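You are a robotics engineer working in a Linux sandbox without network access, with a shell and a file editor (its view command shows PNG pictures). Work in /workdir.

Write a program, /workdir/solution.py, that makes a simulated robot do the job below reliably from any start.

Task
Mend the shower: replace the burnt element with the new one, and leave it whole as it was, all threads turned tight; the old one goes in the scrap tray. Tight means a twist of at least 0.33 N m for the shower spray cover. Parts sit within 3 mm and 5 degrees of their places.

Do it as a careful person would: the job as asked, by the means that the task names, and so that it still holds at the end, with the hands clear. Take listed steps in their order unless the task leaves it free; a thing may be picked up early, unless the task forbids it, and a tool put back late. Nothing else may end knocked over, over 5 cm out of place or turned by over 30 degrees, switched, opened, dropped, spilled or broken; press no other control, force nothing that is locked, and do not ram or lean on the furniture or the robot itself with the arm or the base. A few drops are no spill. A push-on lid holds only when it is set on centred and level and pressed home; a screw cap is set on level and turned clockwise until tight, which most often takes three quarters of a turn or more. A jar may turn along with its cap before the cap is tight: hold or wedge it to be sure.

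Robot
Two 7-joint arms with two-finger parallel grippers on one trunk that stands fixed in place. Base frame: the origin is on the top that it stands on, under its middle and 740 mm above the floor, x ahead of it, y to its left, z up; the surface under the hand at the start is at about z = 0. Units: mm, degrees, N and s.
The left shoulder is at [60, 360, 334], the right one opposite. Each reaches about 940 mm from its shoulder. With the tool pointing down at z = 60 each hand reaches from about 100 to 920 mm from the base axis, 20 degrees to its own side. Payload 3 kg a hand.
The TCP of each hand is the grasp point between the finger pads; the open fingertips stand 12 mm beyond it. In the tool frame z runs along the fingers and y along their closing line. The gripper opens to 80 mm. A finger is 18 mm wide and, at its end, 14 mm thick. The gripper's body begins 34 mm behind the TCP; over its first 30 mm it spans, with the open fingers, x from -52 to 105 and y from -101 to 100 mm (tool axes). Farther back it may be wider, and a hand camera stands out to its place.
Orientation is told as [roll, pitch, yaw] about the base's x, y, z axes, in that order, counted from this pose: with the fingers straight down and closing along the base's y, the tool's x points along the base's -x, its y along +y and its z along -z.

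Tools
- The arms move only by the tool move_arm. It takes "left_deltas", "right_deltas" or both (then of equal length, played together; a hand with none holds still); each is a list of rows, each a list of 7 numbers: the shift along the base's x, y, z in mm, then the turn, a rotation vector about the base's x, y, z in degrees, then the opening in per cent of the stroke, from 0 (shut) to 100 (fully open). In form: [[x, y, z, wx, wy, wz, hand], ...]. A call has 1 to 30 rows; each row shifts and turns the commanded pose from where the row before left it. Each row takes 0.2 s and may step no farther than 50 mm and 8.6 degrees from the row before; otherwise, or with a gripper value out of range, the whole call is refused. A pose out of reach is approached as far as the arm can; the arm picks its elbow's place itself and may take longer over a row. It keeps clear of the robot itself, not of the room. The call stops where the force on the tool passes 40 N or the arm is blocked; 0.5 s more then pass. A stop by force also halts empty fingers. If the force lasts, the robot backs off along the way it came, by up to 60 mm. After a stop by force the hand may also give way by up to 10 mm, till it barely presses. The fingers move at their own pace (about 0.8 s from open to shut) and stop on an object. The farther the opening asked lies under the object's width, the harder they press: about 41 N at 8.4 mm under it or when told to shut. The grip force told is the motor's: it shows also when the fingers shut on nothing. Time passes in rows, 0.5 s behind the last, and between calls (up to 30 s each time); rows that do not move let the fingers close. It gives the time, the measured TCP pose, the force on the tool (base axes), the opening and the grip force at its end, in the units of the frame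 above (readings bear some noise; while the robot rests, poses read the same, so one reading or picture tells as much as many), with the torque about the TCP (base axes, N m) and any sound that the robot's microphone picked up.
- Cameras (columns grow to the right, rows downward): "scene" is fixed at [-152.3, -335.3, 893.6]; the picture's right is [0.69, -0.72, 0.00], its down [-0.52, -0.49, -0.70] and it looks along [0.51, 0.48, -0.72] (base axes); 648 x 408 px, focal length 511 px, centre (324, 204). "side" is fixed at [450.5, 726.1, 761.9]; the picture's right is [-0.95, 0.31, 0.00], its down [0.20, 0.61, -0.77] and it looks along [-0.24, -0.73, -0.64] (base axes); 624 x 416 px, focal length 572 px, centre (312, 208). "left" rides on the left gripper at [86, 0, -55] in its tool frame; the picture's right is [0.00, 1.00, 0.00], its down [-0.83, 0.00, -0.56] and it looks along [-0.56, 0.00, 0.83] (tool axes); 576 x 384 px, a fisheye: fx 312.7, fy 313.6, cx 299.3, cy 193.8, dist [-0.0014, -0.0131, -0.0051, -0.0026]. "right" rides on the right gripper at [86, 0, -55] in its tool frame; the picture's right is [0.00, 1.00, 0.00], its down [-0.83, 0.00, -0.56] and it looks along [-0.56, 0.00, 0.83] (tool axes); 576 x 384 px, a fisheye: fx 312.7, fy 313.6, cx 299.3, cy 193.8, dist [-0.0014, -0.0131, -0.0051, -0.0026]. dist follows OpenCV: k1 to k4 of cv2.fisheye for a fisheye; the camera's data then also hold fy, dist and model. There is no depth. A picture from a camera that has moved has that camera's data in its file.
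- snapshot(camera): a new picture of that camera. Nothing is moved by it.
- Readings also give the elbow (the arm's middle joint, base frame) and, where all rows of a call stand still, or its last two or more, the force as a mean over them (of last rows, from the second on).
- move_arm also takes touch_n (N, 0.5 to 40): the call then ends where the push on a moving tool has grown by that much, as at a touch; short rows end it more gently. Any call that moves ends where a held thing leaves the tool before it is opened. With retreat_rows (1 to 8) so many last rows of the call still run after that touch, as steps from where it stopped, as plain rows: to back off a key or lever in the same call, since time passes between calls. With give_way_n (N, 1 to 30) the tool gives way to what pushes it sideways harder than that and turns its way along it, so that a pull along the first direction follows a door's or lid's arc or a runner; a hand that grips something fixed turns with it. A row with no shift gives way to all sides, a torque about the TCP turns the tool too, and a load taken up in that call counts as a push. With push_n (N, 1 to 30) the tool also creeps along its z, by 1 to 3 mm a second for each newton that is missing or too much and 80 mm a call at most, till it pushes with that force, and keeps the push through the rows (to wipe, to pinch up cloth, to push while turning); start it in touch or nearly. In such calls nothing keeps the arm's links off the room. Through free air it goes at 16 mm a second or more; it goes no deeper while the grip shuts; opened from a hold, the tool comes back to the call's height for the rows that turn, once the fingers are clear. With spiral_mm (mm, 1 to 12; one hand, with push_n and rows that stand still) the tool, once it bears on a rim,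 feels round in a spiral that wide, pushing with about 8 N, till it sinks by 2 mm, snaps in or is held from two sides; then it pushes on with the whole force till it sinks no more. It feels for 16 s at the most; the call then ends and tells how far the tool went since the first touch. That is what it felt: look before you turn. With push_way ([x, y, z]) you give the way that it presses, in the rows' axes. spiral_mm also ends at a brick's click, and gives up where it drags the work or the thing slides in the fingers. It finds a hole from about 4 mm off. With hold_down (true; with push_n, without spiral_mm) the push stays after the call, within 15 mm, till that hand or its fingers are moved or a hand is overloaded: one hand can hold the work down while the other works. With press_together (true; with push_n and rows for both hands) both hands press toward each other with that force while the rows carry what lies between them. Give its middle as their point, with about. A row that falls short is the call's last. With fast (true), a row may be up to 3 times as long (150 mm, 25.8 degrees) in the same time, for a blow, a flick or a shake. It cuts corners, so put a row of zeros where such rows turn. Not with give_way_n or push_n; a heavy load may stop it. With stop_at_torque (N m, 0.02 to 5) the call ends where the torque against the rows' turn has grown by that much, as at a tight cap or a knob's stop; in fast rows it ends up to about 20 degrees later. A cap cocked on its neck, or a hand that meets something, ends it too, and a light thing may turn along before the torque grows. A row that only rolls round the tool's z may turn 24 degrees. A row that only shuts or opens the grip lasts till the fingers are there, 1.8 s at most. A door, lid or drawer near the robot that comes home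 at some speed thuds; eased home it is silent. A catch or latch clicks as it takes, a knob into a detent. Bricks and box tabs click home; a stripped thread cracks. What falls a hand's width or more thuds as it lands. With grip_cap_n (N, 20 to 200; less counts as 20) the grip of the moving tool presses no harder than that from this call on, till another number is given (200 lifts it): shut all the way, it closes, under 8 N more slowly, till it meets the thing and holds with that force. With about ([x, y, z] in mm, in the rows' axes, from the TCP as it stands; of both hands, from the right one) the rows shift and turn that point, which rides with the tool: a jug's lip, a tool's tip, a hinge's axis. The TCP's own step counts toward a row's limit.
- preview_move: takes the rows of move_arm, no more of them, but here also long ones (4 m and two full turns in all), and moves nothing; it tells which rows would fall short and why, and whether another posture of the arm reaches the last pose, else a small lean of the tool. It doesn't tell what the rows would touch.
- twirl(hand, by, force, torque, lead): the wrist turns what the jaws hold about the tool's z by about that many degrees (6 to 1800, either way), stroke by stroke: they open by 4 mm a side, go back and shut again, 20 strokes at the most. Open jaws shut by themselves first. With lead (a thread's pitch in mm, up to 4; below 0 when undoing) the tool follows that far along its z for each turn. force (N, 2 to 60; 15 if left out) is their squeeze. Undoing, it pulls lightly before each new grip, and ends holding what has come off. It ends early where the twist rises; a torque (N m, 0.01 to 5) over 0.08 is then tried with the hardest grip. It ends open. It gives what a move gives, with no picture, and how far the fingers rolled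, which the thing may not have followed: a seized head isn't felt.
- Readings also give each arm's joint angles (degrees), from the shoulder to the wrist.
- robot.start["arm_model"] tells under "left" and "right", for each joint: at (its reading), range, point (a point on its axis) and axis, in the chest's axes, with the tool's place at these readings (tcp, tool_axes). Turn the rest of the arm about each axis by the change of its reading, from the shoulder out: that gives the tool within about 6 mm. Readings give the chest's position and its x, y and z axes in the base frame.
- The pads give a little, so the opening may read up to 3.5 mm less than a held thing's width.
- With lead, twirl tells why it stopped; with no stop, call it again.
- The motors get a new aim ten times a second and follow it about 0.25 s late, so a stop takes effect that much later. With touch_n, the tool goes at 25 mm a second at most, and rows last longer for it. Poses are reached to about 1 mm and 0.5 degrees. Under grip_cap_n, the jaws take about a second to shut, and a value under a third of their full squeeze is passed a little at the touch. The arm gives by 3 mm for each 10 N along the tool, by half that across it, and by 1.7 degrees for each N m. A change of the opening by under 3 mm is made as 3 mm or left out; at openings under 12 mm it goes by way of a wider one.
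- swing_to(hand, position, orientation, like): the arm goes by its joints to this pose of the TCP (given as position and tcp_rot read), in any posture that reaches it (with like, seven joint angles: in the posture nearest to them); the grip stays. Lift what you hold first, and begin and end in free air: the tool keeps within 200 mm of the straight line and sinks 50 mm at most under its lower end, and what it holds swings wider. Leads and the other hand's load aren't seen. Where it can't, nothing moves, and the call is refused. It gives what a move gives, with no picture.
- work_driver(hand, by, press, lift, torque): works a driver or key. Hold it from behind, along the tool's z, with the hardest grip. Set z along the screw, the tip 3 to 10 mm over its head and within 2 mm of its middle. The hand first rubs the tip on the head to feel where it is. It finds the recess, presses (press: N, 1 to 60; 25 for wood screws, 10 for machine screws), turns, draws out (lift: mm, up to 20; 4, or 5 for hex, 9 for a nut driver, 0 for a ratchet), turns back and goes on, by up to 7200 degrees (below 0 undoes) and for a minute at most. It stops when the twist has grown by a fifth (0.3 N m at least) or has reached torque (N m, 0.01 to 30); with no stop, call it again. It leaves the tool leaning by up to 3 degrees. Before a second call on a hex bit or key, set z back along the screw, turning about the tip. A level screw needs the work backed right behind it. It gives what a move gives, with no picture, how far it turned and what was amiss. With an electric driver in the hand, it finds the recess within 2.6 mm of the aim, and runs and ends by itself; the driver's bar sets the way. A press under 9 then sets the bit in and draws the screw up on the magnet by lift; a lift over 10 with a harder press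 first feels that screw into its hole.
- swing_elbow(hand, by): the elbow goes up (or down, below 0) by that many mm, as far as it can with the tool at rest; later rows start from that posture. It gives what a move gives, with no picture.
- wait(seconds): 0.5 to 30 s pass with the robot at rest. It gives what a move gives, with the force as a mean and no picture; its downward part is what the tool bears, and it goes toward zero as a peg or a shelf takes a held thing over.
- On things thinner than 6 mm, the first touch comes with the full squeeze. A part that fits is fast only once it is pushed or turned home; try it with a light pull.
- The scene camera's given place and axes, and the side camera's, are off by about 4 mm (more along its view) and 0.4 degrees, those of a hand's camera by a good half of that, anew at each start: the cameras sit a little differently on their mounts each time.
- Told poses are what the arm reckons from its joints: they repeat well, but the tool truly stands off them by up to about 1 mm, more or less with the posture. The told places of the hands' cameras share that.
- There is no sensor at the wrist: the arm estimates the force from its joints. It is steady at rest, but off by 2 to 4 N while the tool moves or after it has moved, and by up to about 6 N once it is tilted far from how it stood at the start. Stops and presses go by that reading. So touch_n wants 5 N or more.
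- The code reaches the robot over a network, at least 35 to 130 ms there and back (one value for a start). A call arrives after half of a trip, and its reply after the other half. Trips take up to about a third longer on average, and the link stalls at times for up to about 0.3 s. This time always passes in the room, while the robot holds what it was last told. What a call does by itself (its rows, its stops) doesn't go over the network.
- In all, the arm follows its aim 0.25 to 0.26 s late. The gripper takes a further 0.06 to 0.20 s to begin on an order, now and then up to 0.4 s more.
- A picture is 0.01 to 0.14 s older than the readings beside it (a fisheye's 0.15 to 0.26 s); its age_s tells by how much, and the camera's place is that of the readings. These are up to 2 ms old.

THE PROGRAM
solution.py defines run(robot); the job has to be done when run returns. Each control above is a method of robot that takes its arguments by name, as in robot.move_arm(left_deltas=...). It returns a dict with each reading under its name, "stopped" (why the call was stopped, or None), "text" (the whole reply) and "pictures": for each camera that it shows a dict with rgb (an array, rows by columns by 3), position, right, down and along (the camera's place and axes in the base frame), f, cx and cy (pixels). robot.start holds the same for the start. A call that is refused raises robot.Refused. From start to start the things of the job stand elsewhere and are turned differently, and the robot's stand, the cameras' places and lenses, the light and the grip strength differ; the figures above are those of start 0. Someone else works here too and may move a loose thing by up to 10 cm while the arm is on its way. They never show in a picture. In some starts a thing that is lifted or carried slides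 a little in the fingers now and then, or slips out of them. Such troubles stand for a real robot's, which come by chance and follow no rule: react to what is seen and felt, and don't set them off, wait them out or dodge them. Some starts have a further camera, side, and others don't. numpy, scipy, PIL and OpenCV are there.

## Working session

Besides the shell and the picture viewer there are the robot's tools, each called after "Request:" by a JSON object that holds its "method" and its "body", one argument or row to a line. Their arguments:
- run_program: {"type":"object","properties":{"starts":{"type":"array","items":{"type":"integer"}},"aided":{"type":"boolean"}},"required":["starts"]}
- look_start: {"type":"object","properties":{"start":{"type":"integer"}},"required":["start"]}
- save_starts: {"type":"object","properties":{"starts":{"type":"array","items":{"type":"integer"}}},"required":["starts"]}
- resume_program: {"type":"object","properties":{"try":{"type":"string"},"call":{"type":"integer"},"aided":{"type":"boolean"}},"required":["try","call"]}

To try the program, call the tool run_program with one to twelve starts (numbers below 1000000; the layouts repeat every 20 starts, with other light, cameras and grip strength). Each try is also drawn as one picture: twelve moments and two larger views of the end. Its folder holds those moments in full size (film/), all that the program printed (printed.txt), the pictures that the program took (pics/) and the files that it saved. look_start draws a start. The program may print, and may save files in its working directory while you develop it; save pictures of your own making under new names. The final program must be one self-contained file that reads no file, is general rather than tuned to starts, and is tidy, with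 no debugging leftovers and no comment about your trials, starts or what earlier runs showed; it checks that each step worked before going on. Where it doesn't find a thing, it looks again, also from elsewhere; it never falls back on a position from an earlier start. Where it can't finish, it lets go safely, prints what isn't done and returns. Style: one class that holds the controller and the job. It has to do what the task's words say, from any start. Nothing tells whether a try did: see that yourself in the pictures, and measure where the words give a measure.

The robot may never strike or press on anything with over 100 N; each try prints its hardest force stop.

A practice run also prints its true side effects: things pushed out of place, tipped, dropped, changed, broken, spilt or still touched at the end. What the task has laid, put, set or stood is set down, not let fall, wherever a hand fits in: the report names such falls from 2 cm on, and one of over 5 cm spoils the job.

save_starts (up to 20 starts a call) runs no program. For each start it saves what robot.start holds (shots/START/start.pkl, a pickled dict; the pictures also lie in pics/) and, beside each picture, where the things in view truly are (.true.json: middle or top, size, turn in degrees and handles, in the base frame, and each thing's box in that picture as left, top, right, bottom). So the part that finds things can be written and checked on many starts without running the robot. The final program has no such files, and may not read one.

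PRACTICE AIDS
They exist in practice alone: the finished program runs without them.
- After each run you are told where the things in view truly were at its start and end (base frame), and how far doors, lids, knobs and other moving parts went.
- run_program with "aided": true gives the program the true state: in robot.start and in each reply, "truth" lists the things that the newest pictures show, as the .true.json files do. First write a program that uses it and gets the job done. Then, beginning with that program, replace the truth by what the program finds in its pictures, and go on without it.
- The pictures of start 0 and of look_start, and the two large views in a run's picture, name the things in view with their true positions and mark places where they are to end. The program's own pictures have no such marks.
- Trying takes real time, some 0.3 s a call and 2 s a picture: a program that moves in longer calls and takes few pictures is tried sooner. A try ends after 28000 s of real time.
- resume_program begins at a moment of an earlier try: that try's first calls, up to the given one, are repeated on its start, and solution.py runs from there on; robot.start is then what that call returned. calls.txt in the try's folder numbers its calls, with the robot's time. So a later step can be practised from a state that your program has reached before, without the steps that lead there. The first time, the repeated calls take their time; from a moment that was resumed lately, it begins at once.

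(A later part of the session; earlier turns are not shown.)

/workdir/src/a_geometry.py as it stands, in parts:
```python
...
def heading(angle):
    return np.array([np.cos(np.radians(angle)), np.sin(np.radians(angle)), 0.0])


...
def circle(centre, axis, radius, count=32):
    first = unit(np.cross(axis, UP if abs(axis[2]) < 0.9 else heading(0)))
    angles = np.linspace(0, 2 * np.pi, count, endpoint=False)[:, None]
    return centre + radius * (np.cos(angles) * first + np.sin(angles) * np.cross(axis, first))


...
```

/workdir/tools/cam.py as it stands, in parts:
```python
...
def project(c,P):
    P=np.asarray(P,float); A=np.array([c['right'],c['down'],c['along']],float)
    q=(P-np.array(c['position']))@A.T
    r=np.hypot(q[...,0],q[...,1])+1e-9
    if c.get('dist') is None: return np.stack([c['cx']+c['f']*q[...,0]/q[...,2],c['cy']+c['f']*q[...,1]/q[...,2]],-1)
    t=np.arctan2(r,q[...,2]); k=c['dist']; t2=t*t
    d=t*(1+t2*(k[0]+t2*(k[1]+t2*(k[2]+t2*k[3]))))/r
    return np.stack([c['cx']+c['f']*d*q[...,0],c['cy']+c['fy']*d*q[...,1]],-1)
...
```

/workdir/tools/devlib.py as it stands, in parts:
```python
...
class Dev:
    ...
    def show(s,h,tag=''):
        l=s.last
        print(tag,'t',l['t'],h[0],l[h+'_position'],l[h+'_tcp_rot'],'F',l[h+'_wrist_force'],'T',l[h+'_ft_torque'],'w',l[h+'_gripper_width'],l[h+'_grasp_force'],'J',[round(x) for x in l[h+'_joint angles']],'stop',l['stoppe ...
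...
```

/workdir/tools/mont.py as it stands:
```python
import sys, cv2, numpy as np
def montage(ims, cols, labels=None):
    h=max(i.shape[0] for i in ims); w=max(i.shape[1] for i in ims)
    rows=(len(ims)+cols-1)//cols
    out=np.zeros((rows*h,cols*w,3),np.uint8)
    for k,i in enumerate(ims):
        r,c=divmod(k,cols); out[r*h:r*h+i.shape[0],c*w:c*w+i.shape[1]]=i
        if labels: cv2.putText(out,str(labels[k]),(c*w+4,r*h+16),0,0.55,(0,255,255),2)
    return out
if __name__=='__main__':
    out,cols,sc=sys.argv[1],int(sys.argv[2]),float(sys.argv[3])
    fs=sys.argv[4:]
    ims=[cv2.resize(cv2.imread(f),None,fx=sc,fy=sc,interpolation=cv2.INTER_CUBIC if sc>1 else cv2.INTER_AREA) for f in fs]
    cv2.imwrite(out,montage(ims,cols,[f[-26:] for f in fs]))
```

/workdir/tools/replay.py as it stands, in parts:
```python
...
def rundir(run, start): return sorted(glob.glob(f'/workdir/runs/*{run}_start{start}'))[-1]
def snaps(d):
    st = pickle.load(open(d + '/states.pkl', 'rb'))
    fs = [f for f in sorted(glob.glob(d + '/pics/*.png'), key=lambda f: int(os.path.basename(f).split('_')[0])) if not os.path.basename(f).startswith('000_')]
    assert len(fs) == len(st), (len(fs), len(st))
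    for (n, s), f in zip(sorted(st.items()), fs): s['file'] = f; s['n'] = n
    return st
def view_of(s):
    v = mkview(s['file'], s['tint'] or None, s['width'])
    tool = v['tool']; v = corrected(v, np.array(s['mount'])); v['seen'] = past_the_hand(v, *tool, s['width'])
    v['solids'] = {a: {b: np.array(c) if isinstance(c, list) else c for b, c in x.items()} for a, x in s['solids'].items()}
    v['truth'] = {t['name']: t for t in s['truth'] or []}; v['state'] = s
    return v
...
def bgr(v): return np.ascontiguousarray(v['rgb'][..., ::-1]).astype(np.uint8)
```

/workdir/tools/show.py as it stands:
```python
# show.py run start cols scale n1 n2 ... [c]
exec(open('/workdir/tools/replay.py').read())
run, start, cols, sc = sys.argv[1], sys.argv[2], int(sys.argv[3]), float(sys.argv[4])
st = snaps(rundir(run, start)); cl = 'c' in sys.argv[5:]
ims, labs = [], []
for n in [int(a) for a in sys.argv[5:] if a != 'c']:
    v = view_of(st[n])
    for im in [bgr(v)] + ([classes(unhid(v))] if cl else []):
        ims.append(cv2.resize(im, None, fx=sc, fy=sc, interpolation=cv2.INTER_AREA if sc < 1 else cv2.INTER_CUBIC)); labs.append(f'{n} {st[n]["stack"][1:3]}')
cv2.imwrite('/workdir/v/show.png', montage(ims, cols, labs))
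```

View /workdir/v/show.png

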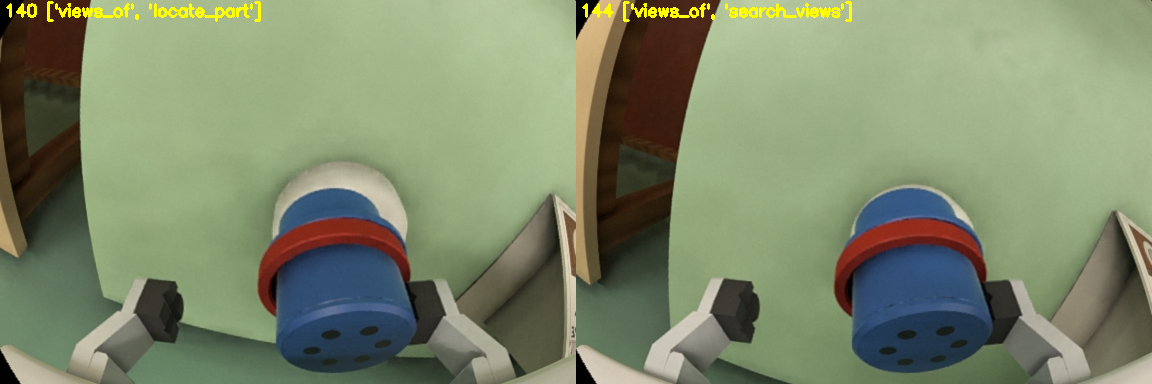

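```bash
cd /workdir && sed -n '/plug_in_element/,$p' runs/029_start47/log.txt | sed 's/^ *//; s/move_ //' | grep -v "outline\|views_of\|spray\|find_lying(" | awk '/^T /{match($0,/new element[^;]*/); a=substr($0,RSTART,RLENGTH); match($0,/scrap tray[^;]*/); print "  T " a "; " substr($0,RSTART,RLENGTH); next} {print}' | cut -c1-215 | sed -n '8,95p'
```

```text
socket_yaw -> 89.71
pick_for_passing(new element)
locate_element(left, new element)
#176 r n23  t248 [429.5,-590.6,393.5] [0.1,-0.2,9.8] F[-1.0,2.9,0.0] w42.3 g0.0 J[-10,-23,-20,132,-8,70,-35] 
#178 l n20  t252 [288.4,104.2,128.4] [0.3,21.8,-9.7] F[-0.8,0.1,1.3] w0.0 g20.0 J[28,-2,16,154,17,48,21] 
#179 l n1  t253 [288.9,104.5,128.7] [0.2,21.8,-9.7] F[-0.79,0.2,1.19] w0.0 g19.6 J[28,-2,16,154,17,48,20] 
#180 snap left
find_lying -> ([238.6 113.6 11.5], [1.00 -0.00 0.00], 0.98)
#182 l n13  t259 [238.1,108.8,97.3] [0.1,9.3,-90.3] F[-1.4,0.9,0.8] w0.0 g19.7 J[34,-5,23,168,-7,25,-27] 
#183 l n1  t260 [238.2,109.0,97.3] [0.0,9.3,-90.1] F[-1.48,0.85,0.8] w0.0 g19.4 J[34,-5,23,168,-7,25,-27] 
#184 snap left
find_lying -> ([238.4 114.1 11.5], [1.00 -0.00 0.00], 0.97)
locate_element -> ([238.4 114.1 11.5], [1.00 -0.00 0.00])
pick_element(left, new element, [238.4 114.1 11.5], [1.00 -0.00 0.00], True)
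element_grips (left, [238.4 114.1 11.5], [1.00 -0.00 0.00], True) n0 
pick_element -> False
pick_anyhow(new element, ([238.4 114.1 11.5], [1.00 -0.00 0.00]))
element_grips (left, [238.4 114.1 11.5], [1.00 -0.00 0.00], False) n12 {pose:([241.6 116.0 20.2], R(-96;-12,1)),opening:66.95,width:47.00,depth:8.92,cost:24.05,room:6.02,strain:1.18}
element_grips (right, [238.4 114.1 11.5], [1.00 -0.00 0.00], False) n12 {pose:([223.2 117.0 22.7], R(163;-14,-7)),opening:47.11,width:20,depth:11.61,cost:16.61,room:8.33,strain:0}
locate_element(right, new element)
#186 l n21  t295 [429.5,590.1,394.0] [-0.1,-0.4,-9.9] F[-2.3,0.9,0.7] w0.0 g20.4 J[-10,-24,-20,132,-8,70,-35] 
#188 r n28  t301 [296.1,124.3,127.8] [-0.4,22.2,9.8] F[-1.8,-0.2,0.2] w42.3 g0.0 J[36,25,24,118,8,54,44] 
#189 r n1  t302 [296.2,124.4,127.8] [-0.2,22.2,9.8] F[-1.96,-0.18,-0.05] w42.3 g0.1 J[36,25,24,118,8,54,44] 
#190 snap right
find_lying -> ([238.5 113.2 11.5], [1.00 -0.00 0.00], 1.00)
#192 r n13  t307 [239.0,130.5,114.4] [0.1,-2.9,90.2] F[-0.9,2.3,-1.0] w42.3 g0.0 J[36,19,31,134,-19,28,-7] 
#193 r n1  t308 [238.9,130.4,114.7] [0.2,-2.9,90.0] F[-1.01,2.22,-1.27] w42.3 g0.1 J[36,19,31,134,-19,28,-7] 
#194 snap right
find_lying -> ([238.4 113.0 11.5], [1.00 0.00 -0.00], 0.98)
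locate_element -> ([238.4 113.0 11.5], [1.00 0.00 -0.00])
pick_element(right, new element, [238.4 113.0 11.5], [1.00 0.00 -0.00], False)
element_grips (right, [238.4 113.0 11.5], [1.00 0.00 -0.00], False) n12 {pose:([223.2 116.2 23.4], R(164;-15,-6)),opening:48.53,width:20,depth:12.49,cost:16.73,room:9.84,strain:0}
#196 r n12  t331 [220.5,123.9,70.2] [12.8,9.8,164.9] F[-0.3,2.4,0.8] w48.3 g0.2 J[38,32,36,123,-38,50,-63] 
#197 r n1  t332 [220.5,122.9,49.8] [12.8,9.8,164.7] F[-2.2,1.0,-2.0] w48.3 g0.1 J[39,34,34,123,-40,49,-61] 
#198 r n1  t332 [219.8,123.7,49.9] [12.7,9.8,164.7] F[-0.8,1.0,-1.4] w48.3 g0.0 J[39,34,34,123,-40,49,-61] 
#199 r n1  t333 [220.3,123.9,50.3] [12.7,9.8,164.7] F[-1.0,2.0,-0.7] w48.3 g0.0 J[39,34,34,123,-40,49,-61] 
approach(right, [223.2 116.2 23.4])
#200 r n8 touch_n=9 t335 [223.4,117.4,25.1] [12.4,9.7,164.7] F[-3.1,0.5,4.8] w47.7 g0.2 J[40,37,32,123,-43,46,-59] 
approach -> True
#201 r n1  t336 [223.4,117.2,24.9] [12.1,9.7,164.7] F[-3.0,3.0,6.7] w48.3 g0.0 J[40,37,32,123,-43,46,-59] 
#202 r n1  t337 [223.4,117.2,24.7] [11.9,9.7,164.6] F[-3.3,2.2,9.3] w48.0 g0.1 J[40,37,32,123,-43,46,-59] 
#203 r n1  t338 [223.1,116.8,24.7] [11.6,9.7,164.6] F[-2.1,4.4,11.0] w48.3 g0.6 J[40,36,32,123,-43,45,-59] 
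grip(right, 20, 30)
#204 r n3 grip_cap_n=30 t344 [222.8,115.5,23.7] [12.8,9.6,165.0] F[-4.06,-1.16,10.49] w24.0 g26.9 J[40,37,32,123,-43,46,-60] 
grip -> False
!! RuntimeError: the new element is no longer where it was seen
!! RuntimeError: the new element is no longer where it was seen
!! RuntimeError: the new element is no longer where it was seen
!! RuntimeError: the new element is no longer where it was seen
withdraw()
#205 l n2  t345 [430.2,589.9,393.6] [0.1,-0.3,-10.0] F[-1.86,1.31,0.21] w21.9 g0.1 J[-10,-23,-20,132,-8,70,-35] 
#206 r n2  t347 [222.8,116.3,25.1] [12.5,9.5,164.9] F[-2.52,0.88,2.76] w45.9 g0.0 J[40,37,32,123,-43,46,-60] 
#207 r n3  t348 [220.7,121.8,46.9] [12.8,9.8,165.0] F[-2.4,1.6,0.0] w45.9 g0.0 J[39,34,34,123,-40,49,-61] 
#209 r n2  t349 [220.4,121.8,92.3] [12.7,9.8,165.0] F[-0.1,1.0,0.8] w45.9 g0.1 J[36,28,38,124,-35,52,-64] 
#210 r n29  t356 [429.8,-590.5,394.8] [0.1,0.0,9.8] F[-0.9,-0.3,-1.5] w45.9 g0.1 J[-22,-22,-8,132,-3,70,-39] 
plug_in_element()
sits(new element) -> False
socket_yaw()
#212 r n23  t362 [265.0,38.2,155.0] [0.0,2.0,104.2] F[-1.0,0.9,0.1] w45.9 g0.0 J[27,2,36,146,-5,34,-37] 
#213 r n1  t362 [265.7,38.1,155.0] [0.0,1.9,104.1] F[-1.0,1.09,0.33] w45.9 g0.1 J[27,2,36,146,-5,33,-38] 
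#214 snap right
find_pair(<view>, <(384, 576)>, [274.6 -0.55 92.0], R(-180;0,0), 4) -> ([-0.17 0.35], 89.79)
socket_yaw -> 89.79
pick_for_passing(new element)
locate_element(left, new element)
#216 r n23  t368 [429.3,-590.6,395.0] [0.2,-0.2,10.1] F[-0.9,1.7,-1.5] w45.9 g0.0 J[-24,-22,-7,132,-3,70,-40] 
#218 l n19  t373 [296.2,102.4,127.3] [-0.2,21.9,-10.2] F[-0.9,1.8,0.4] w21.9 g0.1 J[22,-1,21,153,16,48,20] 
#219 l n1  t373 [296.7,102.6,127.5] [-0.2,21.9,-10.2] F[-0.94,1.8,0.32] w21.9 g0.1 J[22,-1,21,153,16,48,20] 
#220 snap left
find_lying -> ([241.0 106.4 11.7], [0.97 -0.26 -0.01], 0.92)
#222 l n15  t379 [239.7,102.4,97.0] [0.2,9.4,-105.0] F[-0.3,0.7,0.5] w21.9 g0.2 J[29,-5,28,167,-12,24,-37] 
#223 l n1  t380 [239.8,102.3,96.9] [0.1,9.4,-104.8] F[-0.4,0.72,0.49] w21.9 g0.0 J[29,-5,28,167,-12,24,-37] 
#224 snap left
find_lying -> ([240.9 106.4 12.0], [0.97 -0.25 -0.02], 0.95)
locate_element -> ([240.9 106.4 12.0], [0.97 -0.25 -0.02])
pick_element(left, new element, [240.9 106.4 12.0], [0.97 -0.25 -0.02], True)
element_grips (left, [240.9 106.4 12.0], [0.97 -0.25 -0.02], True) n0 
pick_element -> False
pick_anyhow(new element, ([240.9 106.4 12.0], [0.97 -0.25 -0.02]))
element_grips (left, [240.9 106.4 12.0], [0.97 -0.25 -0.02], False) n12 {pose:([244.3 107.5 20.7], R(-95;-12,3)),opening:68.25,width:47.00,depth:9.00,cost:20.15,room:7.00,strain:1.02}
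element_grips (right, [240.9 106.4 12.0], [0.97 -0.25 -0.02], False) n12 {pose:([243.8 108.9 20.3], R(-97;-21,1)),opening:68.20,width:47.00,depth:8.99,cost:19.41,room:7.05,strain:0.96}
locate_element(right, new element)
#226 l n22  t415 [430.1,590.7,394.0] [-0.3,-0.1,-10.1] F[-1.9,-0.5,0.6] w21.9 g0.0 J[-14,-23,-16,132,-6,70,-37] 
#228 r n27  t422 [299.3,116.6,127.4] [-0.3,21.9,10.1] F[-1.6,1.2,-0.6] w45.9 g0.1 J[24,27,36,120,1,53,48] 
#229 r n1  t422 [299.4,116.6,127.5] [-0.3,21.9,10.1] F[-1.6,1.19,-0.52] w45.9 g0.1 J[24,27,36,120,1,53,48] 
#230 snap right
find_lying -> ([240.8 106.0 12.5], [0.97 -0.25 -0.05], 0.95)
#232 r n12  t428 [244.8,122.0,116.8] [-0.1,-3.0,75.8] F[-0.3,1.5,0.6] w45.9 g0.1 J[27,20,39,135,-26,28,12] 
```

```bash
cd /workdir && python3 tools/show.py 029 47 2 1.1 180 184 194 224; sed -n '/plug_in_element/,$p' runs/029_start47/log.txt | sed 's/^ *//; s/move_ //' | grep "element_grips\|touch_n\|grip(\|!! " | uniq | cut -c1-175 | sed -n '12,60p'
```

```text
#241 r n8 touch_n=9 t462 [243.0,113.0,41.9] [3.6,-15.1,-96.0] F[-1.5,1.6,1.6] w68.1 g0.0 J[15,50,57,120,-58,62,-156] {'stopped': "stopped in row 4 (right hand): the force on t
#242 r n6 touch_n=9 t463 [243.1,113.2,41.9] [3.6,-15.0,-96.0] F[-1.9,1.1,2.4] w68.1 g0.0 J[15,50,56,120,-58,62,-156] {'stopped': "stopped in row 2 (right hand): the force on t
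!! RuntimeError: something is in the way of the new element
element_grips (left, [240.8 106.2 12.0], [0.97 -0.25 -0.02], True) n0 
element_grips (left, [240.8 106.2 12.0], [0.97 -0.25 -0.02], False) n12 {pose:([244.2 107.3 20.7], R(-96;-12,3)),opening:68.16,width:47.00,depth:9.00,cost:19.89,room:7.00,stra
element_grips (right, [240.8 106.2 12.0], [0.97 -0.25 -0.02], False) n12 {pose:([225.2 112.3 23.0], R(170;-13,-11)),opening:43.00,width:20,depth:11.26,cost:18.39,room:6.03,str
element_grips (right, [241.2 105.7 11.5], [0.97 -0.25 -0.00], False) n12 {pose:([243.8 107.3 20.2], R(-96;-15,-2)),opening:68.36,width:47.00,depth:8.99,cost:19.29,room:8.66,st
#277 r n8 touch_n=9 t581 [243.4,113.8,42.2] [3.5,-14.5,-95.9] F[-2.3,-0.9,1.5] w68.1 g0.1 J[-80,-33,152,124,13,41,-202] {'stopped': "stopped in row 4 (right hand): the force o
#278 r n6 touch_n=9 t582 [243.4,113.6,42.2] [3.5,-14.6,-96.0] F[-3.2,0.7,2.1] w68.1 g0.0 J[-80,-33,152,124,14,41,-202] {'stopped': "stopped in row 3 (right hand): the force on
!! RuntimeError: something is in the way of the new element
element_grips (left, [240.7 106.5 11.8], [0.96 -0.26 -0.02], True) n0 
element_grips (left, [240.7 106.5 11.8], [0.96 -0.26 -0.02], False) n12 {pose:([244.2 107.6 20.5], R(-96;-12,4)),opening:68.26,width:47.00,depth:9.00,cost:20.56,room:7.00,stra
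element_grips (right, [240.7 106.5 11.8], [0.96 -0.26 -0.02], False) n12 {pose:([243.7 109.0 20.1], R(-96;-21,1)),opening:68.31,width:47.00,depth:9.00,cost:19.60,room:7.19,str
element_grips (right, [241.1 105.8 11.5], [0.97 -0.25 -0.00], False) n12 {pose:([243.8 107.3 20.2], R(-96;-15,-2)),opening:68.36,width:47.00,depth:9.00,cost:19.42,room:8.80,st
#313 r n8 touch_n=9 t696 [243.4,113.6,42.2] [3.2,-14.6,-96.1] F[-1.9,1.0,3.4] w68.1 g0.0 J[-75,-35,147,124,19,42,-206] {'stopped': "stopped in row 4 (right hand): the force on
#314 r n6 touch_n=9 t698 [243.4,113.2,42.1] [3.3,-14.5,-96.1] F[-1.9,1.3,1.7] w68.1 g0.1 J[-75,-35,147,124,19,42,-206] {'stopped': "stopped in row 3 (right hand): the force on
!! RuntimeError: something is in the way of the new element
element_grips (left, [240.5 106.1 12.0], [0.97 -0.25 -0.03], True) n0 
element_grips (left, [240.5 106.1 12.0], [0.97 -0.25 -0.03], False) n12 {pose:([244.0 107.2 20.7], R(-96;-12,4)),opening:68.06,width:47.00,depth:9.00,cost:19.58,room:7.03,stra
element_grips (right, [240.5 106.1 12.0], [0.97 -0.25 -0.03], False) n12 {pose:([243.6 108.6 20.3], R(-96;-21,1)),opening:68.21,width:47.00,depth:8.99,cost:18.92,room:7.95,str
element_grips (right, [241.1 105.9 11.6], [0.97 -0.24 -0.01], False) n12 {pose:([243.8 107.5 20.3], R(-95;-15,-1)),opening:68.35,width:47.00,depth:9.00,cost:19.23,room:9.12,st
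#352 r n8 touch_n=9 t817 [243.8,113.8,42.5] [2.7,-15.1,-95.8] F[0.2,1.0,2.7] w68.1 g0.1 J[-73,-36,144,123,22,43,-208] {'stopped': "stopped in row 4 (right hand): the force on 
#353 r n6 touch_n=9 t818 [243.7,113.8,42.4] [3.0,-14.9,-95.9] F[-0.9,1.1,2.1] w67.8 g0.1 J[-72,-36,144,124,22,43,-208] {'stopped': "stopped in row 3 (right hand): the force on
!! RuntimeError: something is in the way of the new element
element_grips (left, [240.7 106.8 12.1], [0.96 -0.26 -0.03], True) n0 
element_grips (left, [240.7 106.8 12.1], [0.96 -0.26 -0.03], False) n12 {pose:([244.1 107.8 20.8], R(-95;-12,3)),opening:68.32,width:47.00,depth:9.01,cost:20.50,room:7.00,stra
element_grips (right, [240.7 106.8 12.1], [0.96 -0.26 -0.03], False) n12 {pose:([224.3 112.4 23.3], R(-15;-10,-15)),opening:42.28,width:20,depth:11.37,cost:18.63,room:5.58,str
element_grips (right, [241.2 106.0 11.5], [0.97 -0.26 -0.00], False) n12 {pose:([243.8 107.4 20.2], R(-96;-14,-2)),opening:68.46,width:47.00,depth:9.00,cost:19.86,room:8.34,st
#388 r n8 touch_n=9 t932 [243.3,113.3,42.0] [3.5,-13.7,-96.2] F[-2.0,-0.5,2.5] w69.0 g0.1 J[-72,-35,145,124,22,41,-208] {'stopped': "stopped in row 4 (right hand): the force o
#389 r n6 touch_n=9 t933 [243.4,113.0,42.0] [3.5,-13.7,-96.1] F[-2.3,0.5,2.2] w69.0 g0.3 J[-72,-35,145,125,22,41,-208] {'stopped': "stopped in row 3 (right hand): the force on
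!! RuntimeError: something is in the way of the new element
```

View /workdir/v/show.png

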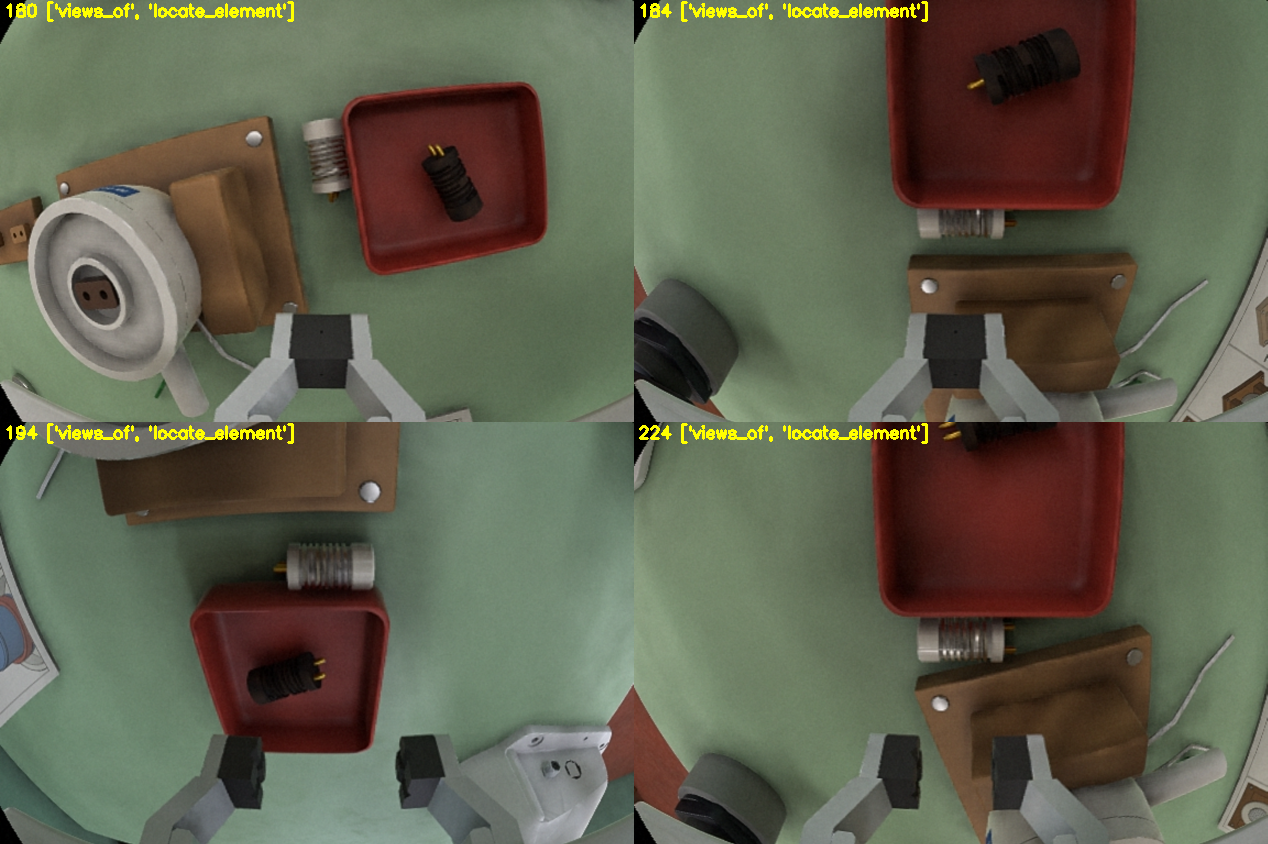

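```bash
cd /workdir && grep -n "spray_holes\|fit_mount\|calibrate\|!! " runs/029_start57/log.txt | sed 's/: */: /' | cut -c1-190 | head -32;  sed -n '/plug_in_element/,$p' runs/029_start57/log.txt | sed 's/^ *//; s/move_ //' | awk '/^T /{if(match($0,/new element[^;]*/)) print "  T " substr($0,RSTART,RLENGTH); next} {print}' | grep "pick_element\|element_grips\|touch_n\|grip(\|grip_cap\|!! \|locate_element ->\|  T \|lay_down\|pass_el" | uniq | sed "s/{'stopped.*/STOP/" | cut -c1-185 | head -75
```

```text
20: calibrate(right)
21: spray_holes(<view>, [272.0 -180.0 154.0])
29: spray_holes(<view>, [272.0 -180.0 154.0])
36: spray_holes(<view>, [272.0 -180.0 154.0])
43: spray_holes(<view>, [272.0 -180.0 154.0])
50: spray_holes(<view>, [272.0 -180.0 154.0])
57: spray_holes(<view>, [272.0 -180.0 154.0])
64: spray_holes(<view>, [272.0 -180.0 154.0])
72: spray_holes(<view>, [272.0 -180.0 154.0])
73: !! RuntimeError: the cover's holes could not be measured
74: !! RuntimeError: the cover's holes could not be measured
96: calibrate(right)
97: spray_holes(<view>, [272.0 -184.0 154.0])
98: spray_holes(<view>, [272.0 -184.0 154.0])
106: spray_holes(<view>, [272.0 -184.0 154.0]) -> [274.3 -200.2 151.6]
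113: spray_holes(<view>, [272.0 -184.0 154.0])
120: spray_holes(<view>, [272.0 -184.0 154.0])
127: spray_holes(<view>, [272.0 -184.0 154.0])
134: spray_holes(<view>, [272.0 -184.0 154.0]) -> [275.7 -199.7 151.5]
141: spray_holes(<view>, [272.0 -184.0 154.0]) -> [274.1 -200.6 151.4]
142: fit_mount(((<view>, [274.3 -200.2 151.6]), (<view>, [275.7 -199.7 151.5]), (<view>, [274.1 -200.6 151.4])), 154.00) -> ([0.59 1.40 -2.2 0.01 -0.10 0.01], [275.3 -200.6], 0.74)
143: calibrate(left)
144: spray_holes(<view>, [275.3 -200.6 154.0]) -> [274.2 -194.0 158.3]
145: spray_holes(<view>, [275.3 -200.6 154.0])
154: spray_holes(<view>, [275.3 -200.6 154.0]) -> [273.9 -198.4 154.9]
161: spray_holes(<view>, [275.3 -200.6 154.0]) -> [273.1 -199.6 154.4]
168: spray_holes(<view>, [275.3 -200.6 154.0]) -> [274.0 -200.0 154.7]
169: fit_mount(((<view>, [274.2 -194.0 158.3]), (<view>, [273.9 -198.4 154.9]), (<view>, [273.1 -199.6 154.4]), (<view>, [274.0 -200.0 154.7])), 154.00) -> ([0.66 -0.78 0.13 -0.03 0.04 -0.03
644: !! RuntimeError: the new element is no longer where it was seen
645: !! RuntimeError: the new element is no longer where it was seen
646: !! RuntimeError: the new element is no longer where it was seen
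647: !! RuntimeError: the new element is no longer where it was seen
  T new element [350,-152,21] y48 t119
locate_element -> ([354.4 -153.3 12.6], [-1.00 -0.01 -0.05])
pick_element(right, new element, [354.4 -153.3 12.6], [-1.00 -0.01 -0.05], True)
element_grips (right, [354.4 -153.3 12.6], [-1.00 -0.01 -0.05], True) n0 
pick_element -> False
element_grips (left, [354.4 -153.3 12.6], [-1.00 -0.01 -0.05], False) n6 {pose:([374.4 -151.8 19.9], R(5;-10,42)),opening:33.35,width:20,depth:9.00,cost:15.63,room:7.67,strain:0.10}
element_grips (right, [354.4 -153.3 12.6], [-1.00 -0.01 -0.05], False) n6 {pose:([374.4 -151.8 19.8], R(5;-10,42)),opening:33.30,width:20,depth:9.00,cost:15.51,room:7.69,strain:0}
  T new element [350,-152,21] y48 t119
locate_element -> ([354.3 -152.4 12.1], [-1.00 0.00 -0.03])
pick_element(right, new element, [354.3 -152.4 12.1], [-1.00 0.00 -0.03], False)
element_grips (right, [354.3 -152.4 12.1], [-1.00 0.00 -0.03], False) n6 {pose:([374.5 -151.4 18.9], R(4;-7,44)),opening:32.98,width:20,depth:9.00,cost:14.65,room:8.61,strain:0}
#269 r n8 touch_n=9 t422 [378.8,-150.1,24.6] [-5.4,43.8,2.0] F[0.2,1.3,1.3] w33.0 g0.0 J[13,32,14,127,5,64,20] STOP
#270 r n2 touch_n=9 t423 [378.9,-150.1,24.5] [-5.3,43.8,2.0] F[-0.2,1.5,0.7] w33.0 g0.1 J[13,32,14,127,6,64,20] STOP
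grip(right, 20, 30)
#271 r n3 grip_cap_n=30 t425 [379.2,-150.1,24.4] [-5.3,43.8,2.0] F[-0.18,1.37,0.3] w0.0 g3.2 J[13,32,14,127,6,64,20] 
!! RuntimeError: the new element is no longer where it was seen
  T new element [346,-158,23] y21 t130
locate_element -> ([348.3 -158.3 22.6], [-0.67 -0.20 0.71])
pick_element(right, new element, [348.3 -158.3 22.6], [-0.67 -0.20 0.71], True)
element_grips (right, [348.3 -158.3 22.6], [-0.67 -0.20 0.71], True) n0 
pick_element -> False
element_grips (left, [348.3 -158.3 22.6], [-0.67 -0.20 0.71], False) n9 {pose:([362.5 -152.4 19.6], R(23;-23,39)),opening:31.61,width:20,depth:9.00,cost:11.59,room:6.02,strain:0.39}
element_grips (right, [348.3 -158.3 22.6], [-0.67 -0.20 0.71], False) n7 {pose:([360.6 -152.2 21.2], R(27;-28,36)),opening:32.41,width:20,depth:9.04,cost:11.05,room:6.01,strain:0}
  T new element [346,-158,23] y21 t130
locate_element -> ([347.9 -157.3 22.2], [-0.68 -0.20 0.71])
pick_element(right, new element, [347.9 -157.3 22.2], [-0.68 -0.20 0.71], False)
element_grips (right, [347.9 -157.3 22.2], [-0.68 -0.20 0.71], False) n6 {pose:([354.6 -152.4 26.9], R(28;-32,39)),opening:32.72,width:20,depth:9.27,cost:11.67,room:6.00,strain:0}
#305 r n8 touch_n=9 t526 [359.9,-147.9,32.3] [-12.8,49.5,22.4] F[-0.2,1.1,2.8] w33.0 g0.0 J[22,35,13,123,-9,75,16] STOP
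#306 r n3 touch_n=9 t528 [359.9,-147.8,32.4] [-12.8,49.5,22.4] F[0.2,1.6,3.0] w33.0 g0.1 J[22,35,13,123,-9,75,16] STOP
!! RuntimeError: something is in the way of the new element
  T new element [346,-158,23] y21 t130
locate_element -> ([348.5 -158.7 22.5], [-0.69 -0.20 0.69])
pick_element(right, new element, [348.5 -158.7 22.5], [-0.69 -0.20 0.69], True)
element_grips (right, [348.5 -158.7 22.5], [-0.69 -0.20 0.69], True) n0 
pick_element -> False
element_grips (left, [348.5 -158.7 22.5], [-0.69 -0.20 0.69], False) n8 {pose:([363.3 -152.8 20.2], R(20;-23,40)),opening:31.05,width:20,depth:9.46,cost:12.46,room:6.00,strain:0.34}
element_grips (right, [348.5 -158.7 22.5], [-0.69 -0.20 0.69], False) n6 {pose:([360.7 -152.9 21.8], R(21;-28,39)),opening:31.00,width:20,depth:9.00,cost:11.90,room:6.01,strain:0}
  T new element [346,-158,23] y21 t130
locate_element -> ([348.7 -157.7 20.3], [-0.70 -0.19 0.68])
pick_element(right, new element, [348.7 -157.7 20.3], [-0.70 -0.19 0.68], False)
element_grips (right, [348.7 -157.7 20.3], [-0.70 -0.19 0.68], False) n6 {pose:([358.8 -152.2 21.5], R(27;-30,36)),opening:32.68,width:20,depth:9.00,cost:11.58,room:6.00,strain:0}
#340 r n8 touch_n=9 t622 [363.6,-148.5,27.8] [-12.5,44.8,21.9] F[-0.3,0.5,2.3] w33.9 g0.0 J[24,32,11,126,-9,69,16] STOP
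#341 r n3 touch_n=9 t624 [363.5,-148.3,27.8] [-12.2,44.6,22.0] F[-0.2,0.6,3.1] w34.0 g0.4 J[24,32,11,126,-9,69,16] STOP
!! RuntimeError: something is in the way of the new element
  T new element [346,-158,23] y21 t130
locate_element -> ([348.8 -158.6 22.1], [-0.69 -0.19 0.70])
pick_element(right, new element, [348.8 -158.6 22.1], [-0.69 -0.19 0.70], True)
element_grips (right, [348.8 -158.6 22.1], [-0.69 -0.19 0.70], True) n0 
pick_element -> False
element_grips (left, [348.8 -158.6 22.1], [-0.69 -0.19 0.70], False) n8 {pose:([359.6 -152.8 22.5], R(24;-30,37)),opening:31.42,width:20,depth:9.00,cost:12.56,room:6.03,strain:0.39}
element_grips (right, [348.8 -158.6 22.1], [-0.69 -0.19 0.70], False) n8 {pose:([362.7 -151.6 21.3], R(31;-28,33)),opening:33.67,width:20,depth:10.49,cost:12.60,room:6.00,strain:0}
  T new element [346,-158,23] y21 t130
locate_element -> ([346.8 -156.4 22.7], [-0.68 -0.17 0.71])
pick_element(left, new element, [346.8 -156.4 22.7], [-0.68 -0.17 0.71], False)
element_grips (left, [346.8 -156.4 22.7], [-0.68 -0.17 0.71], False) n6 {pose:([349.8 -152.8 31.0], R(17;-30,39)),opening:32.57,width:20,depth:9.00,cost:12.10,room:6.32,strain:0.28}
#377 l n8 touch_n=9 t738 [355.0,-149.2,36.2] [-23.2,45.2,6.8] F[1.9,-0.4,2.5] w32.9 g0.1 J[39,42,11,110,58,52,17] STOP
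#378 l n3 touch_n=9 t739 [355.1,-149.6,36.1] [-23.2,45.2,6.8] F[0.7,-1.0,2.1] w32.9 g0.0 J[39,42,11,110,58,52,17] STOP
!! RuntimeError: something is in the way of the new element
  T new element [346,-158,23] y21 t130
locate_element -> ([348.7 -158.8 22.3], [-0.71 -0.19 0.67])
pick_element(right, new element, [348.7 -158.8 22.3], [-0.71 -0.19 0.67], True)
element_grips (right, [348.7 -158.8 22.3], [-0.71 -0.19 0.67], True) n0 
pick_element -> False
element_grips (left, [348.7 -158.8 22.3], [-0.71 -0.19 0.67], False) n6 {pose:([359.7 -153.1 22.8], R(21;-30,38)),opening:31.08,width:20,depth:9.00,cost:12.97,room:6.00,strain:0.35}
element_grips (right, [348.7 -158.8 22.3], [-0.71 -0.19 0.67], False) n6 {pose:([359.8 -153.1 22.7], R(21;-30,38)),opening:31.06,width:20,depth:9.00,cost:12.47,room:6.01,strain:0}
  T new element [346,-158,23] y21 t130
locate_element -> ([349.3 -157.7 22.2], [-0.72 -0.17 0.67])
pick_element(right, new element, [349.3 -157.7 22.2], [-0.72 -0.17 0.67], False)
element_grips (right, [349.3 -157.7 22.2], [-0.72 -0.17 0.67], False) n12 {pose:([361.8 -152.1 21.7], R(24;-27,37)),opening:32.43,width:20,depth:9.00,cost:11.23,room:6.02,strain:0}
#414 r n8 touch_n=9 t852 [365.0,-149.4,25.6] [-12.7,44.4,18.7] F[-1.4,1.2,1.6] w32.4 g0.1 J[18,33,17,126,-11,69,20] STOP
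#415 r n2 touch_n=9 t854 [364.9,-149.5,25.6] [-12.8,44.1,18.7] F[-1.6,0.5,1.8] w32.4 g0.0 J[18,33,17,126,-11,68,20] STOP
grip(right, 20, 30)
#416 r n3 grip_cap_n=30 t856 [367.7,-148.9,27.8] [-12.7,44.2,18.8] F[2.45,0.58,4.38] w0.0 g6.4 J[18,33,17,126,-11,69,20] 
!! RuntimeError: the new element is no longer where it was seen
  T new element [345,-160,25] y29 t149
```

```bash
cd /workdir && grep -n "snap" runs/029_start57/log.txt | awk -F'#' '{print $2}' | tr '\n' ' ' | cut -c1-1500; echo; grep -n "find_shower\|find_cradle" runs/029_start57/log.txt | cut -c1-400; python3 - <<'E'
exec(open('/workdir/tools/replay.py').read())
st=snaps(rundir('029','57'))
for n,s in st.items():
    if 'locate_element' in s['stack'][:4] or n<20: print(n,s['stack'][1:3],end='; ')
E
```

```text
4 snap left 6 snap right 12 snap right 16 snap right 20 snap right 24 snap right 28 snap right 32 snap right 37 snap right 45 snap left 47 snap right 53 snap right 57 snap right 61 snap right 65 snap right 69 snap right 73 snap right 80 snap left 84 snap left 88 snap left 152 snap left 176 snap left 198 snap left 207 snap left 223 snap left 227 snap left 234 snap right 238 snap right 242 snap right 246 snap right 250 snap right 254 snap right 258 snap right 262 snap right 282 snap left 289 snap right 293 snap right 297 snap right 301 snap right 317 snap left 324 snap right 328 snap right 332 snap right 336 snap right 352 snap left 359 snap right 363 snap right 369 snap left 373 snap left 389 snap left 396 snap right 400 snap right 404 snap right 408 snap right 427 snap left 434 snap right 438 snap right 442 snap right 446 snap right 450 snap right 454 snap right 458 snap right 462 snap right 466 snap right 495 snap right 499 snap right 508 snap right 520 snap right 529 snap right 532 snap right 535 snap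 right 557 move_ l n3  t1099 [274.9,-200.6,124.9] [1.2,-1.1,-77.1] F[2.98,0.9,13.07] w22.2 g43.0 J[81,26,-12,117,6,36,-12] {'heard': 'snap'} 575 snap left 585 snap left 593 snap left 619 move_ l n3  t1176 [274.4,-199.9,131.8] [0.0,-0.3,-113.7] F[-1.11,6.93,26.05] w43.2 g25.2 J[70,25,-1,117,1,38,-46] {'heard': 'snap'} 637 snap left 644 snap left 649 snap left 679 snap left 687 snap left 692 snap left 

13:        find_shower((<view>, <view>)) -> [272.0 -180.0]
16:        find_cradle((<view>, <view>), [272.0 -180.0]) -> {plate:{centre:[272.0 -180.0],yaw:-1.50,half:[64.0 86.0],top:14,rounding:0.00,slope:None,wall:inf},cheeks:{centre:[272.0 -180.0],yaw:-1.50,half:[42.0 72.0],top:67,rounding:0.00,slope:None,wall:inf},pipe:{centre:[342.0 -181.8],yaw:-1.50,half:[36.0 11.0],top:68,rounding:0.00,slope:None,wall:inf}}
89:        find_shower((<view>, <view>, <view>, <view>)) -> [272.0 -184.0]
92:        find_cradle((<view>, <view>, <view>, <view>), [272.0 -184.0]) -> {plate:{centre:[272.0 -184.0],yaw:1.50,half:[64.0 86.0],top:14,rounding:0.00,slope:None,wall:inf},cheeks:{centre:[272.0 -184.0],yaw:1.50,half:[42.0 72.0],top:67,rounding:0.00,slope:None,wall:inf},pipe:{centre:[342.0 -182.2],yaw:1.50,half:[36.0 11.0],top:68,rounding:0.00,slope:None,wall:inf}}
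172:        find_cradle((<view>, <view>, <view>, <view>), [273.9 -199.2]) -> {plate:{centre:[273.9 -199.2],yaw:1.50,half:[64.0 86.0],top:14,rounding:0.00,slope:None,wall:inf},cheeks:{centre:[273.9 -199.2],yaw:1.50,half:[42.0 72.0],top:67,rounding:0.00,slope:None,wall:inf},pipe:{centre:[343.8 -197.4],yaw:1.50,half:[36.0 11.0],top:68,rounding:0.00,slope:None,wall:inf}}
4 ['survey', 'prepare']; 6 ['survey', 'prepare']; 12 ['views_of', 'calibrate']; 16 ['views_of', 'calibrate']; 238 ['views_of', 'locate_element']; 242 ['views_of', 'locate_element']; 250 ['views_of', 'locate_element']; 254 ['views_of', 'locate_element']; 258 ['views_of', 'locate_element']; 262 ['views_of', 'locate_element']; 289 ['views_of', 'locate_element']; 293 ['views_of', 'locate_element']; 297 ['views_of', 'locate_element']; 301 ['views_of', 'locate_element']; 324 ['views_of', 'locate_element']; 328 ['views_of', 'locate_element']; 332 ['views_of', 'locate_element']; 336 ['views_of', 'locate_element']; 359 ['views_of', 'locate_element']; 363 ['views_of', 'locate_element']; 369 ['views_of', 'locate_element']; 373 ['views_of', 'locate_element']; 396 ['views_of', 'locate_element']; 400 ['views_of', 'locate_element']; 404 ['views_of', 'locate_element']; 408 ['views_of', 'locate_element']; 434 ['views_of', 'locate_element']; 438 ['views_of', 'locate_element']; 442 ['views_of', 'locate_element']; 446 ['views_of', 'locate_element']; 454 ['views_of', 'locate_element']; 458 ['views_of', 'locate_element']; 462 ['views_of', 'locate_element']; 466 ['views_of', 'locate_element']; 495 ['views_of', 'locate_element']; 499 ['views_of', 'locate_element']; 
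```

```bash
cd /workdir && python3 tools/show.py 029 57 3 0.85 4 6 12 238 242 250 254 258 262 289 293 301
```

```text
(no output)
```

View /workdir/v/show.png

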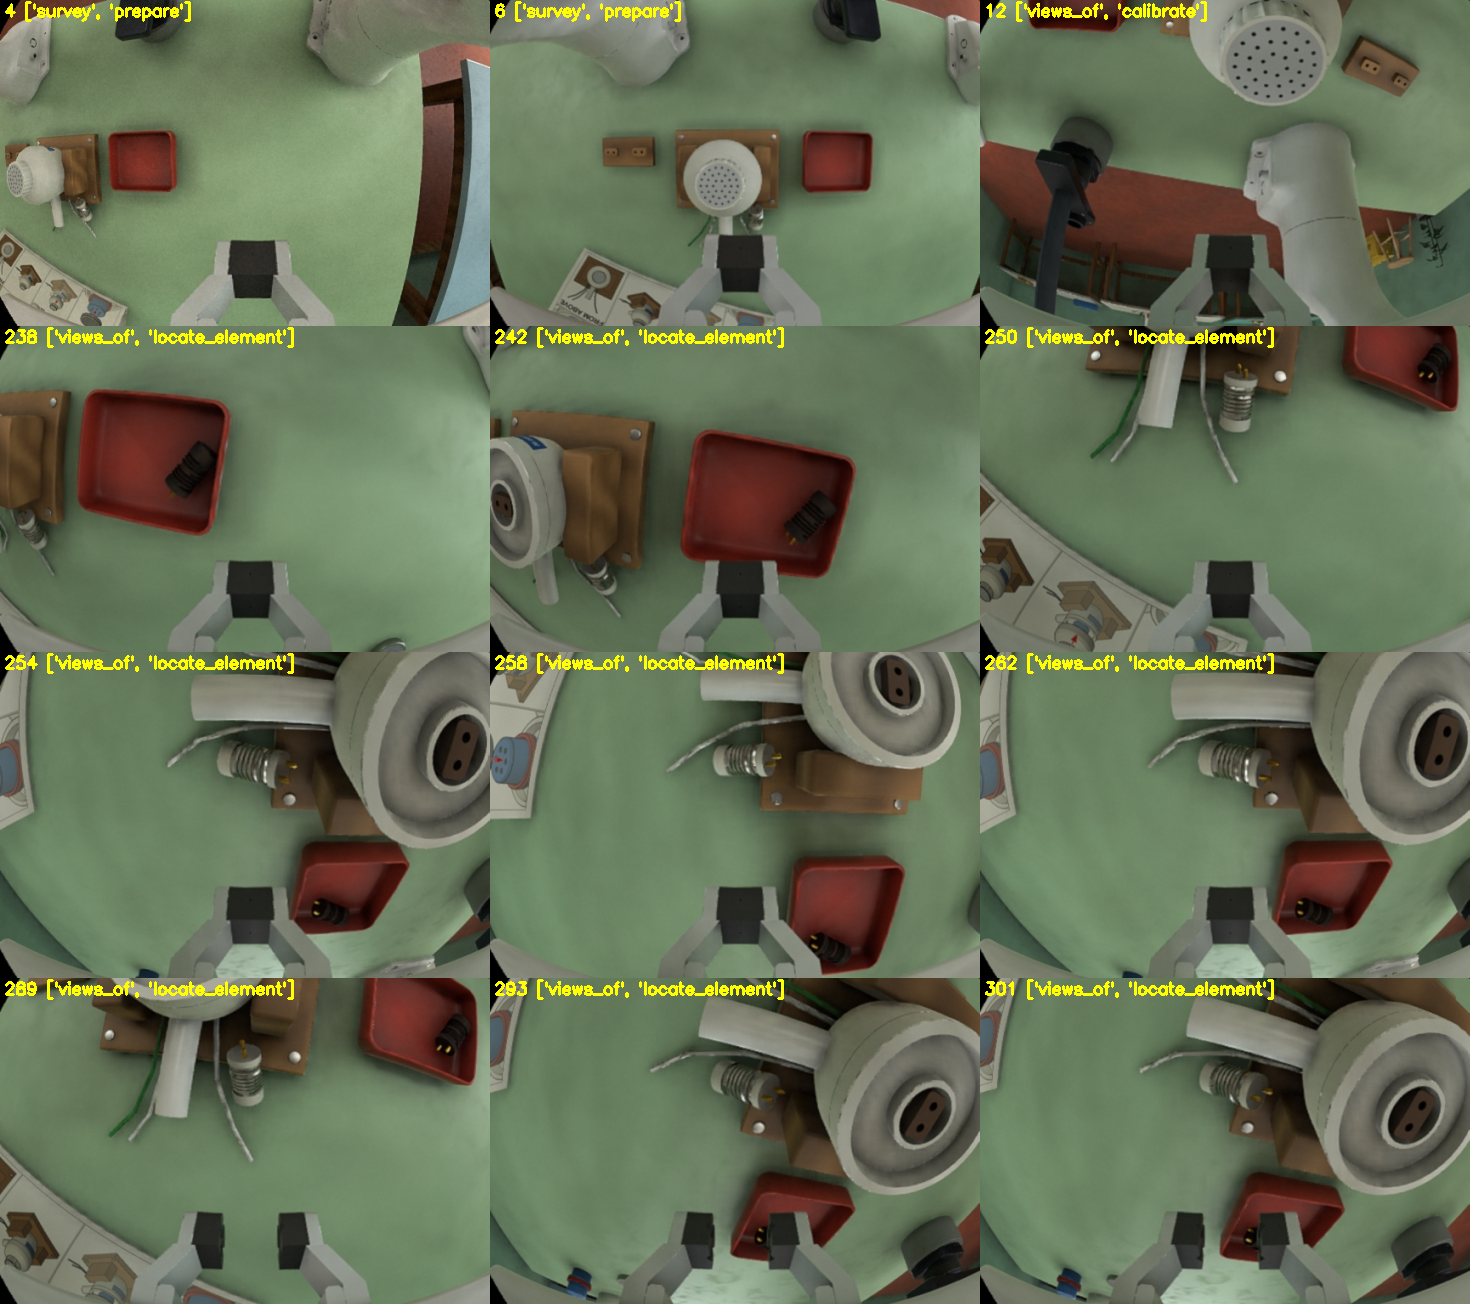

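```bash
cd /workdir && cat tools/replay.py; cat > /tmp/t3.py <<'E'
exec(open('/workdir/tools/replay.py').read())
st=snaps(rundir('029','57'))
ims=[]
for n in (250,254,258,289):
    v=view_of(st[n]); im=cv2.resize(bgr(v),None,fx=3,fy=3,interpolation=cv2.INTER_CUBIC)
    ax=np.array([275,-200,0.])
    for x,z,r,c in ((105,55,10,(0,0,255)),(120,55,10,(255,0,0))):
        for p in project(v,circle(ax+[x,0,z],heading(0),r,24)): cv2.circle(im,tuple(((p+0.5)*3).astype(int)),1,c,-1)
    c=(project(v,ax+[95,10,45])*3).astype(int); y0=max(c[1]-220,0); x0=max(c[0]-300,0)
    ims.append(im[y0:y0+440,x0:x0+600])
cv2.imwrite('/workdir/v/show.png',montage(ims,2,['']*4))
E
python3 /tmp/t3.py
```

```text
"""exec this: load the program's own views of a dev run."""
import pickle, glob, os, json
exec(open('/workdir/tools/offline.py').read())
from mont import montage
def rundir(run, start): return sorted(glob.glob(f'/workdir/runs/*{run}_start{start}'))[-1]
def snaps(d):
    st = pickle.load(open(d + '/states.pkl', 'rb'))
    fs = [f for f in sorted(glob.glob(d + '/pics/*.png'), key=lambda f: int(os.path.basename(f).split('_')[0])) if not os.path.basename(f).startswith('000_')]
    assert len(fs) == len(st), (len(fs), len(st))
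    for (n, s), f in zip(sorted(st.items()), fs): s['file'] = f; s['n'] = n
    return st
def view_of(s):
    v = mkview(s['file'], s['tint'] or None, s['width'])
    tool = v['tool']; v = corrected(v, np.array(s['mount'])); v['seen'] = past_the_hand(v, *tool, s['width'])
    v['solids'] = {a: {b: np.array(c) if isinstance(c, list) else c for b, c in x.items()} for a, x in s['solids'].items()}
    v['truth'] = {t['name']: t for t in s['truth'] or []}; v['state'] = s
    return v
def unhid(v, but=None):
    return without(v, [s for n, s in v['solids'].items() if n not in (but, 'plate', 'rest', 'studs', 'tray', 'element', *ELEMENTS)])
def bgr(v): return np.ascontiguousarray(v['rgb'][..., ::-1]).astype(np.uint8)
```

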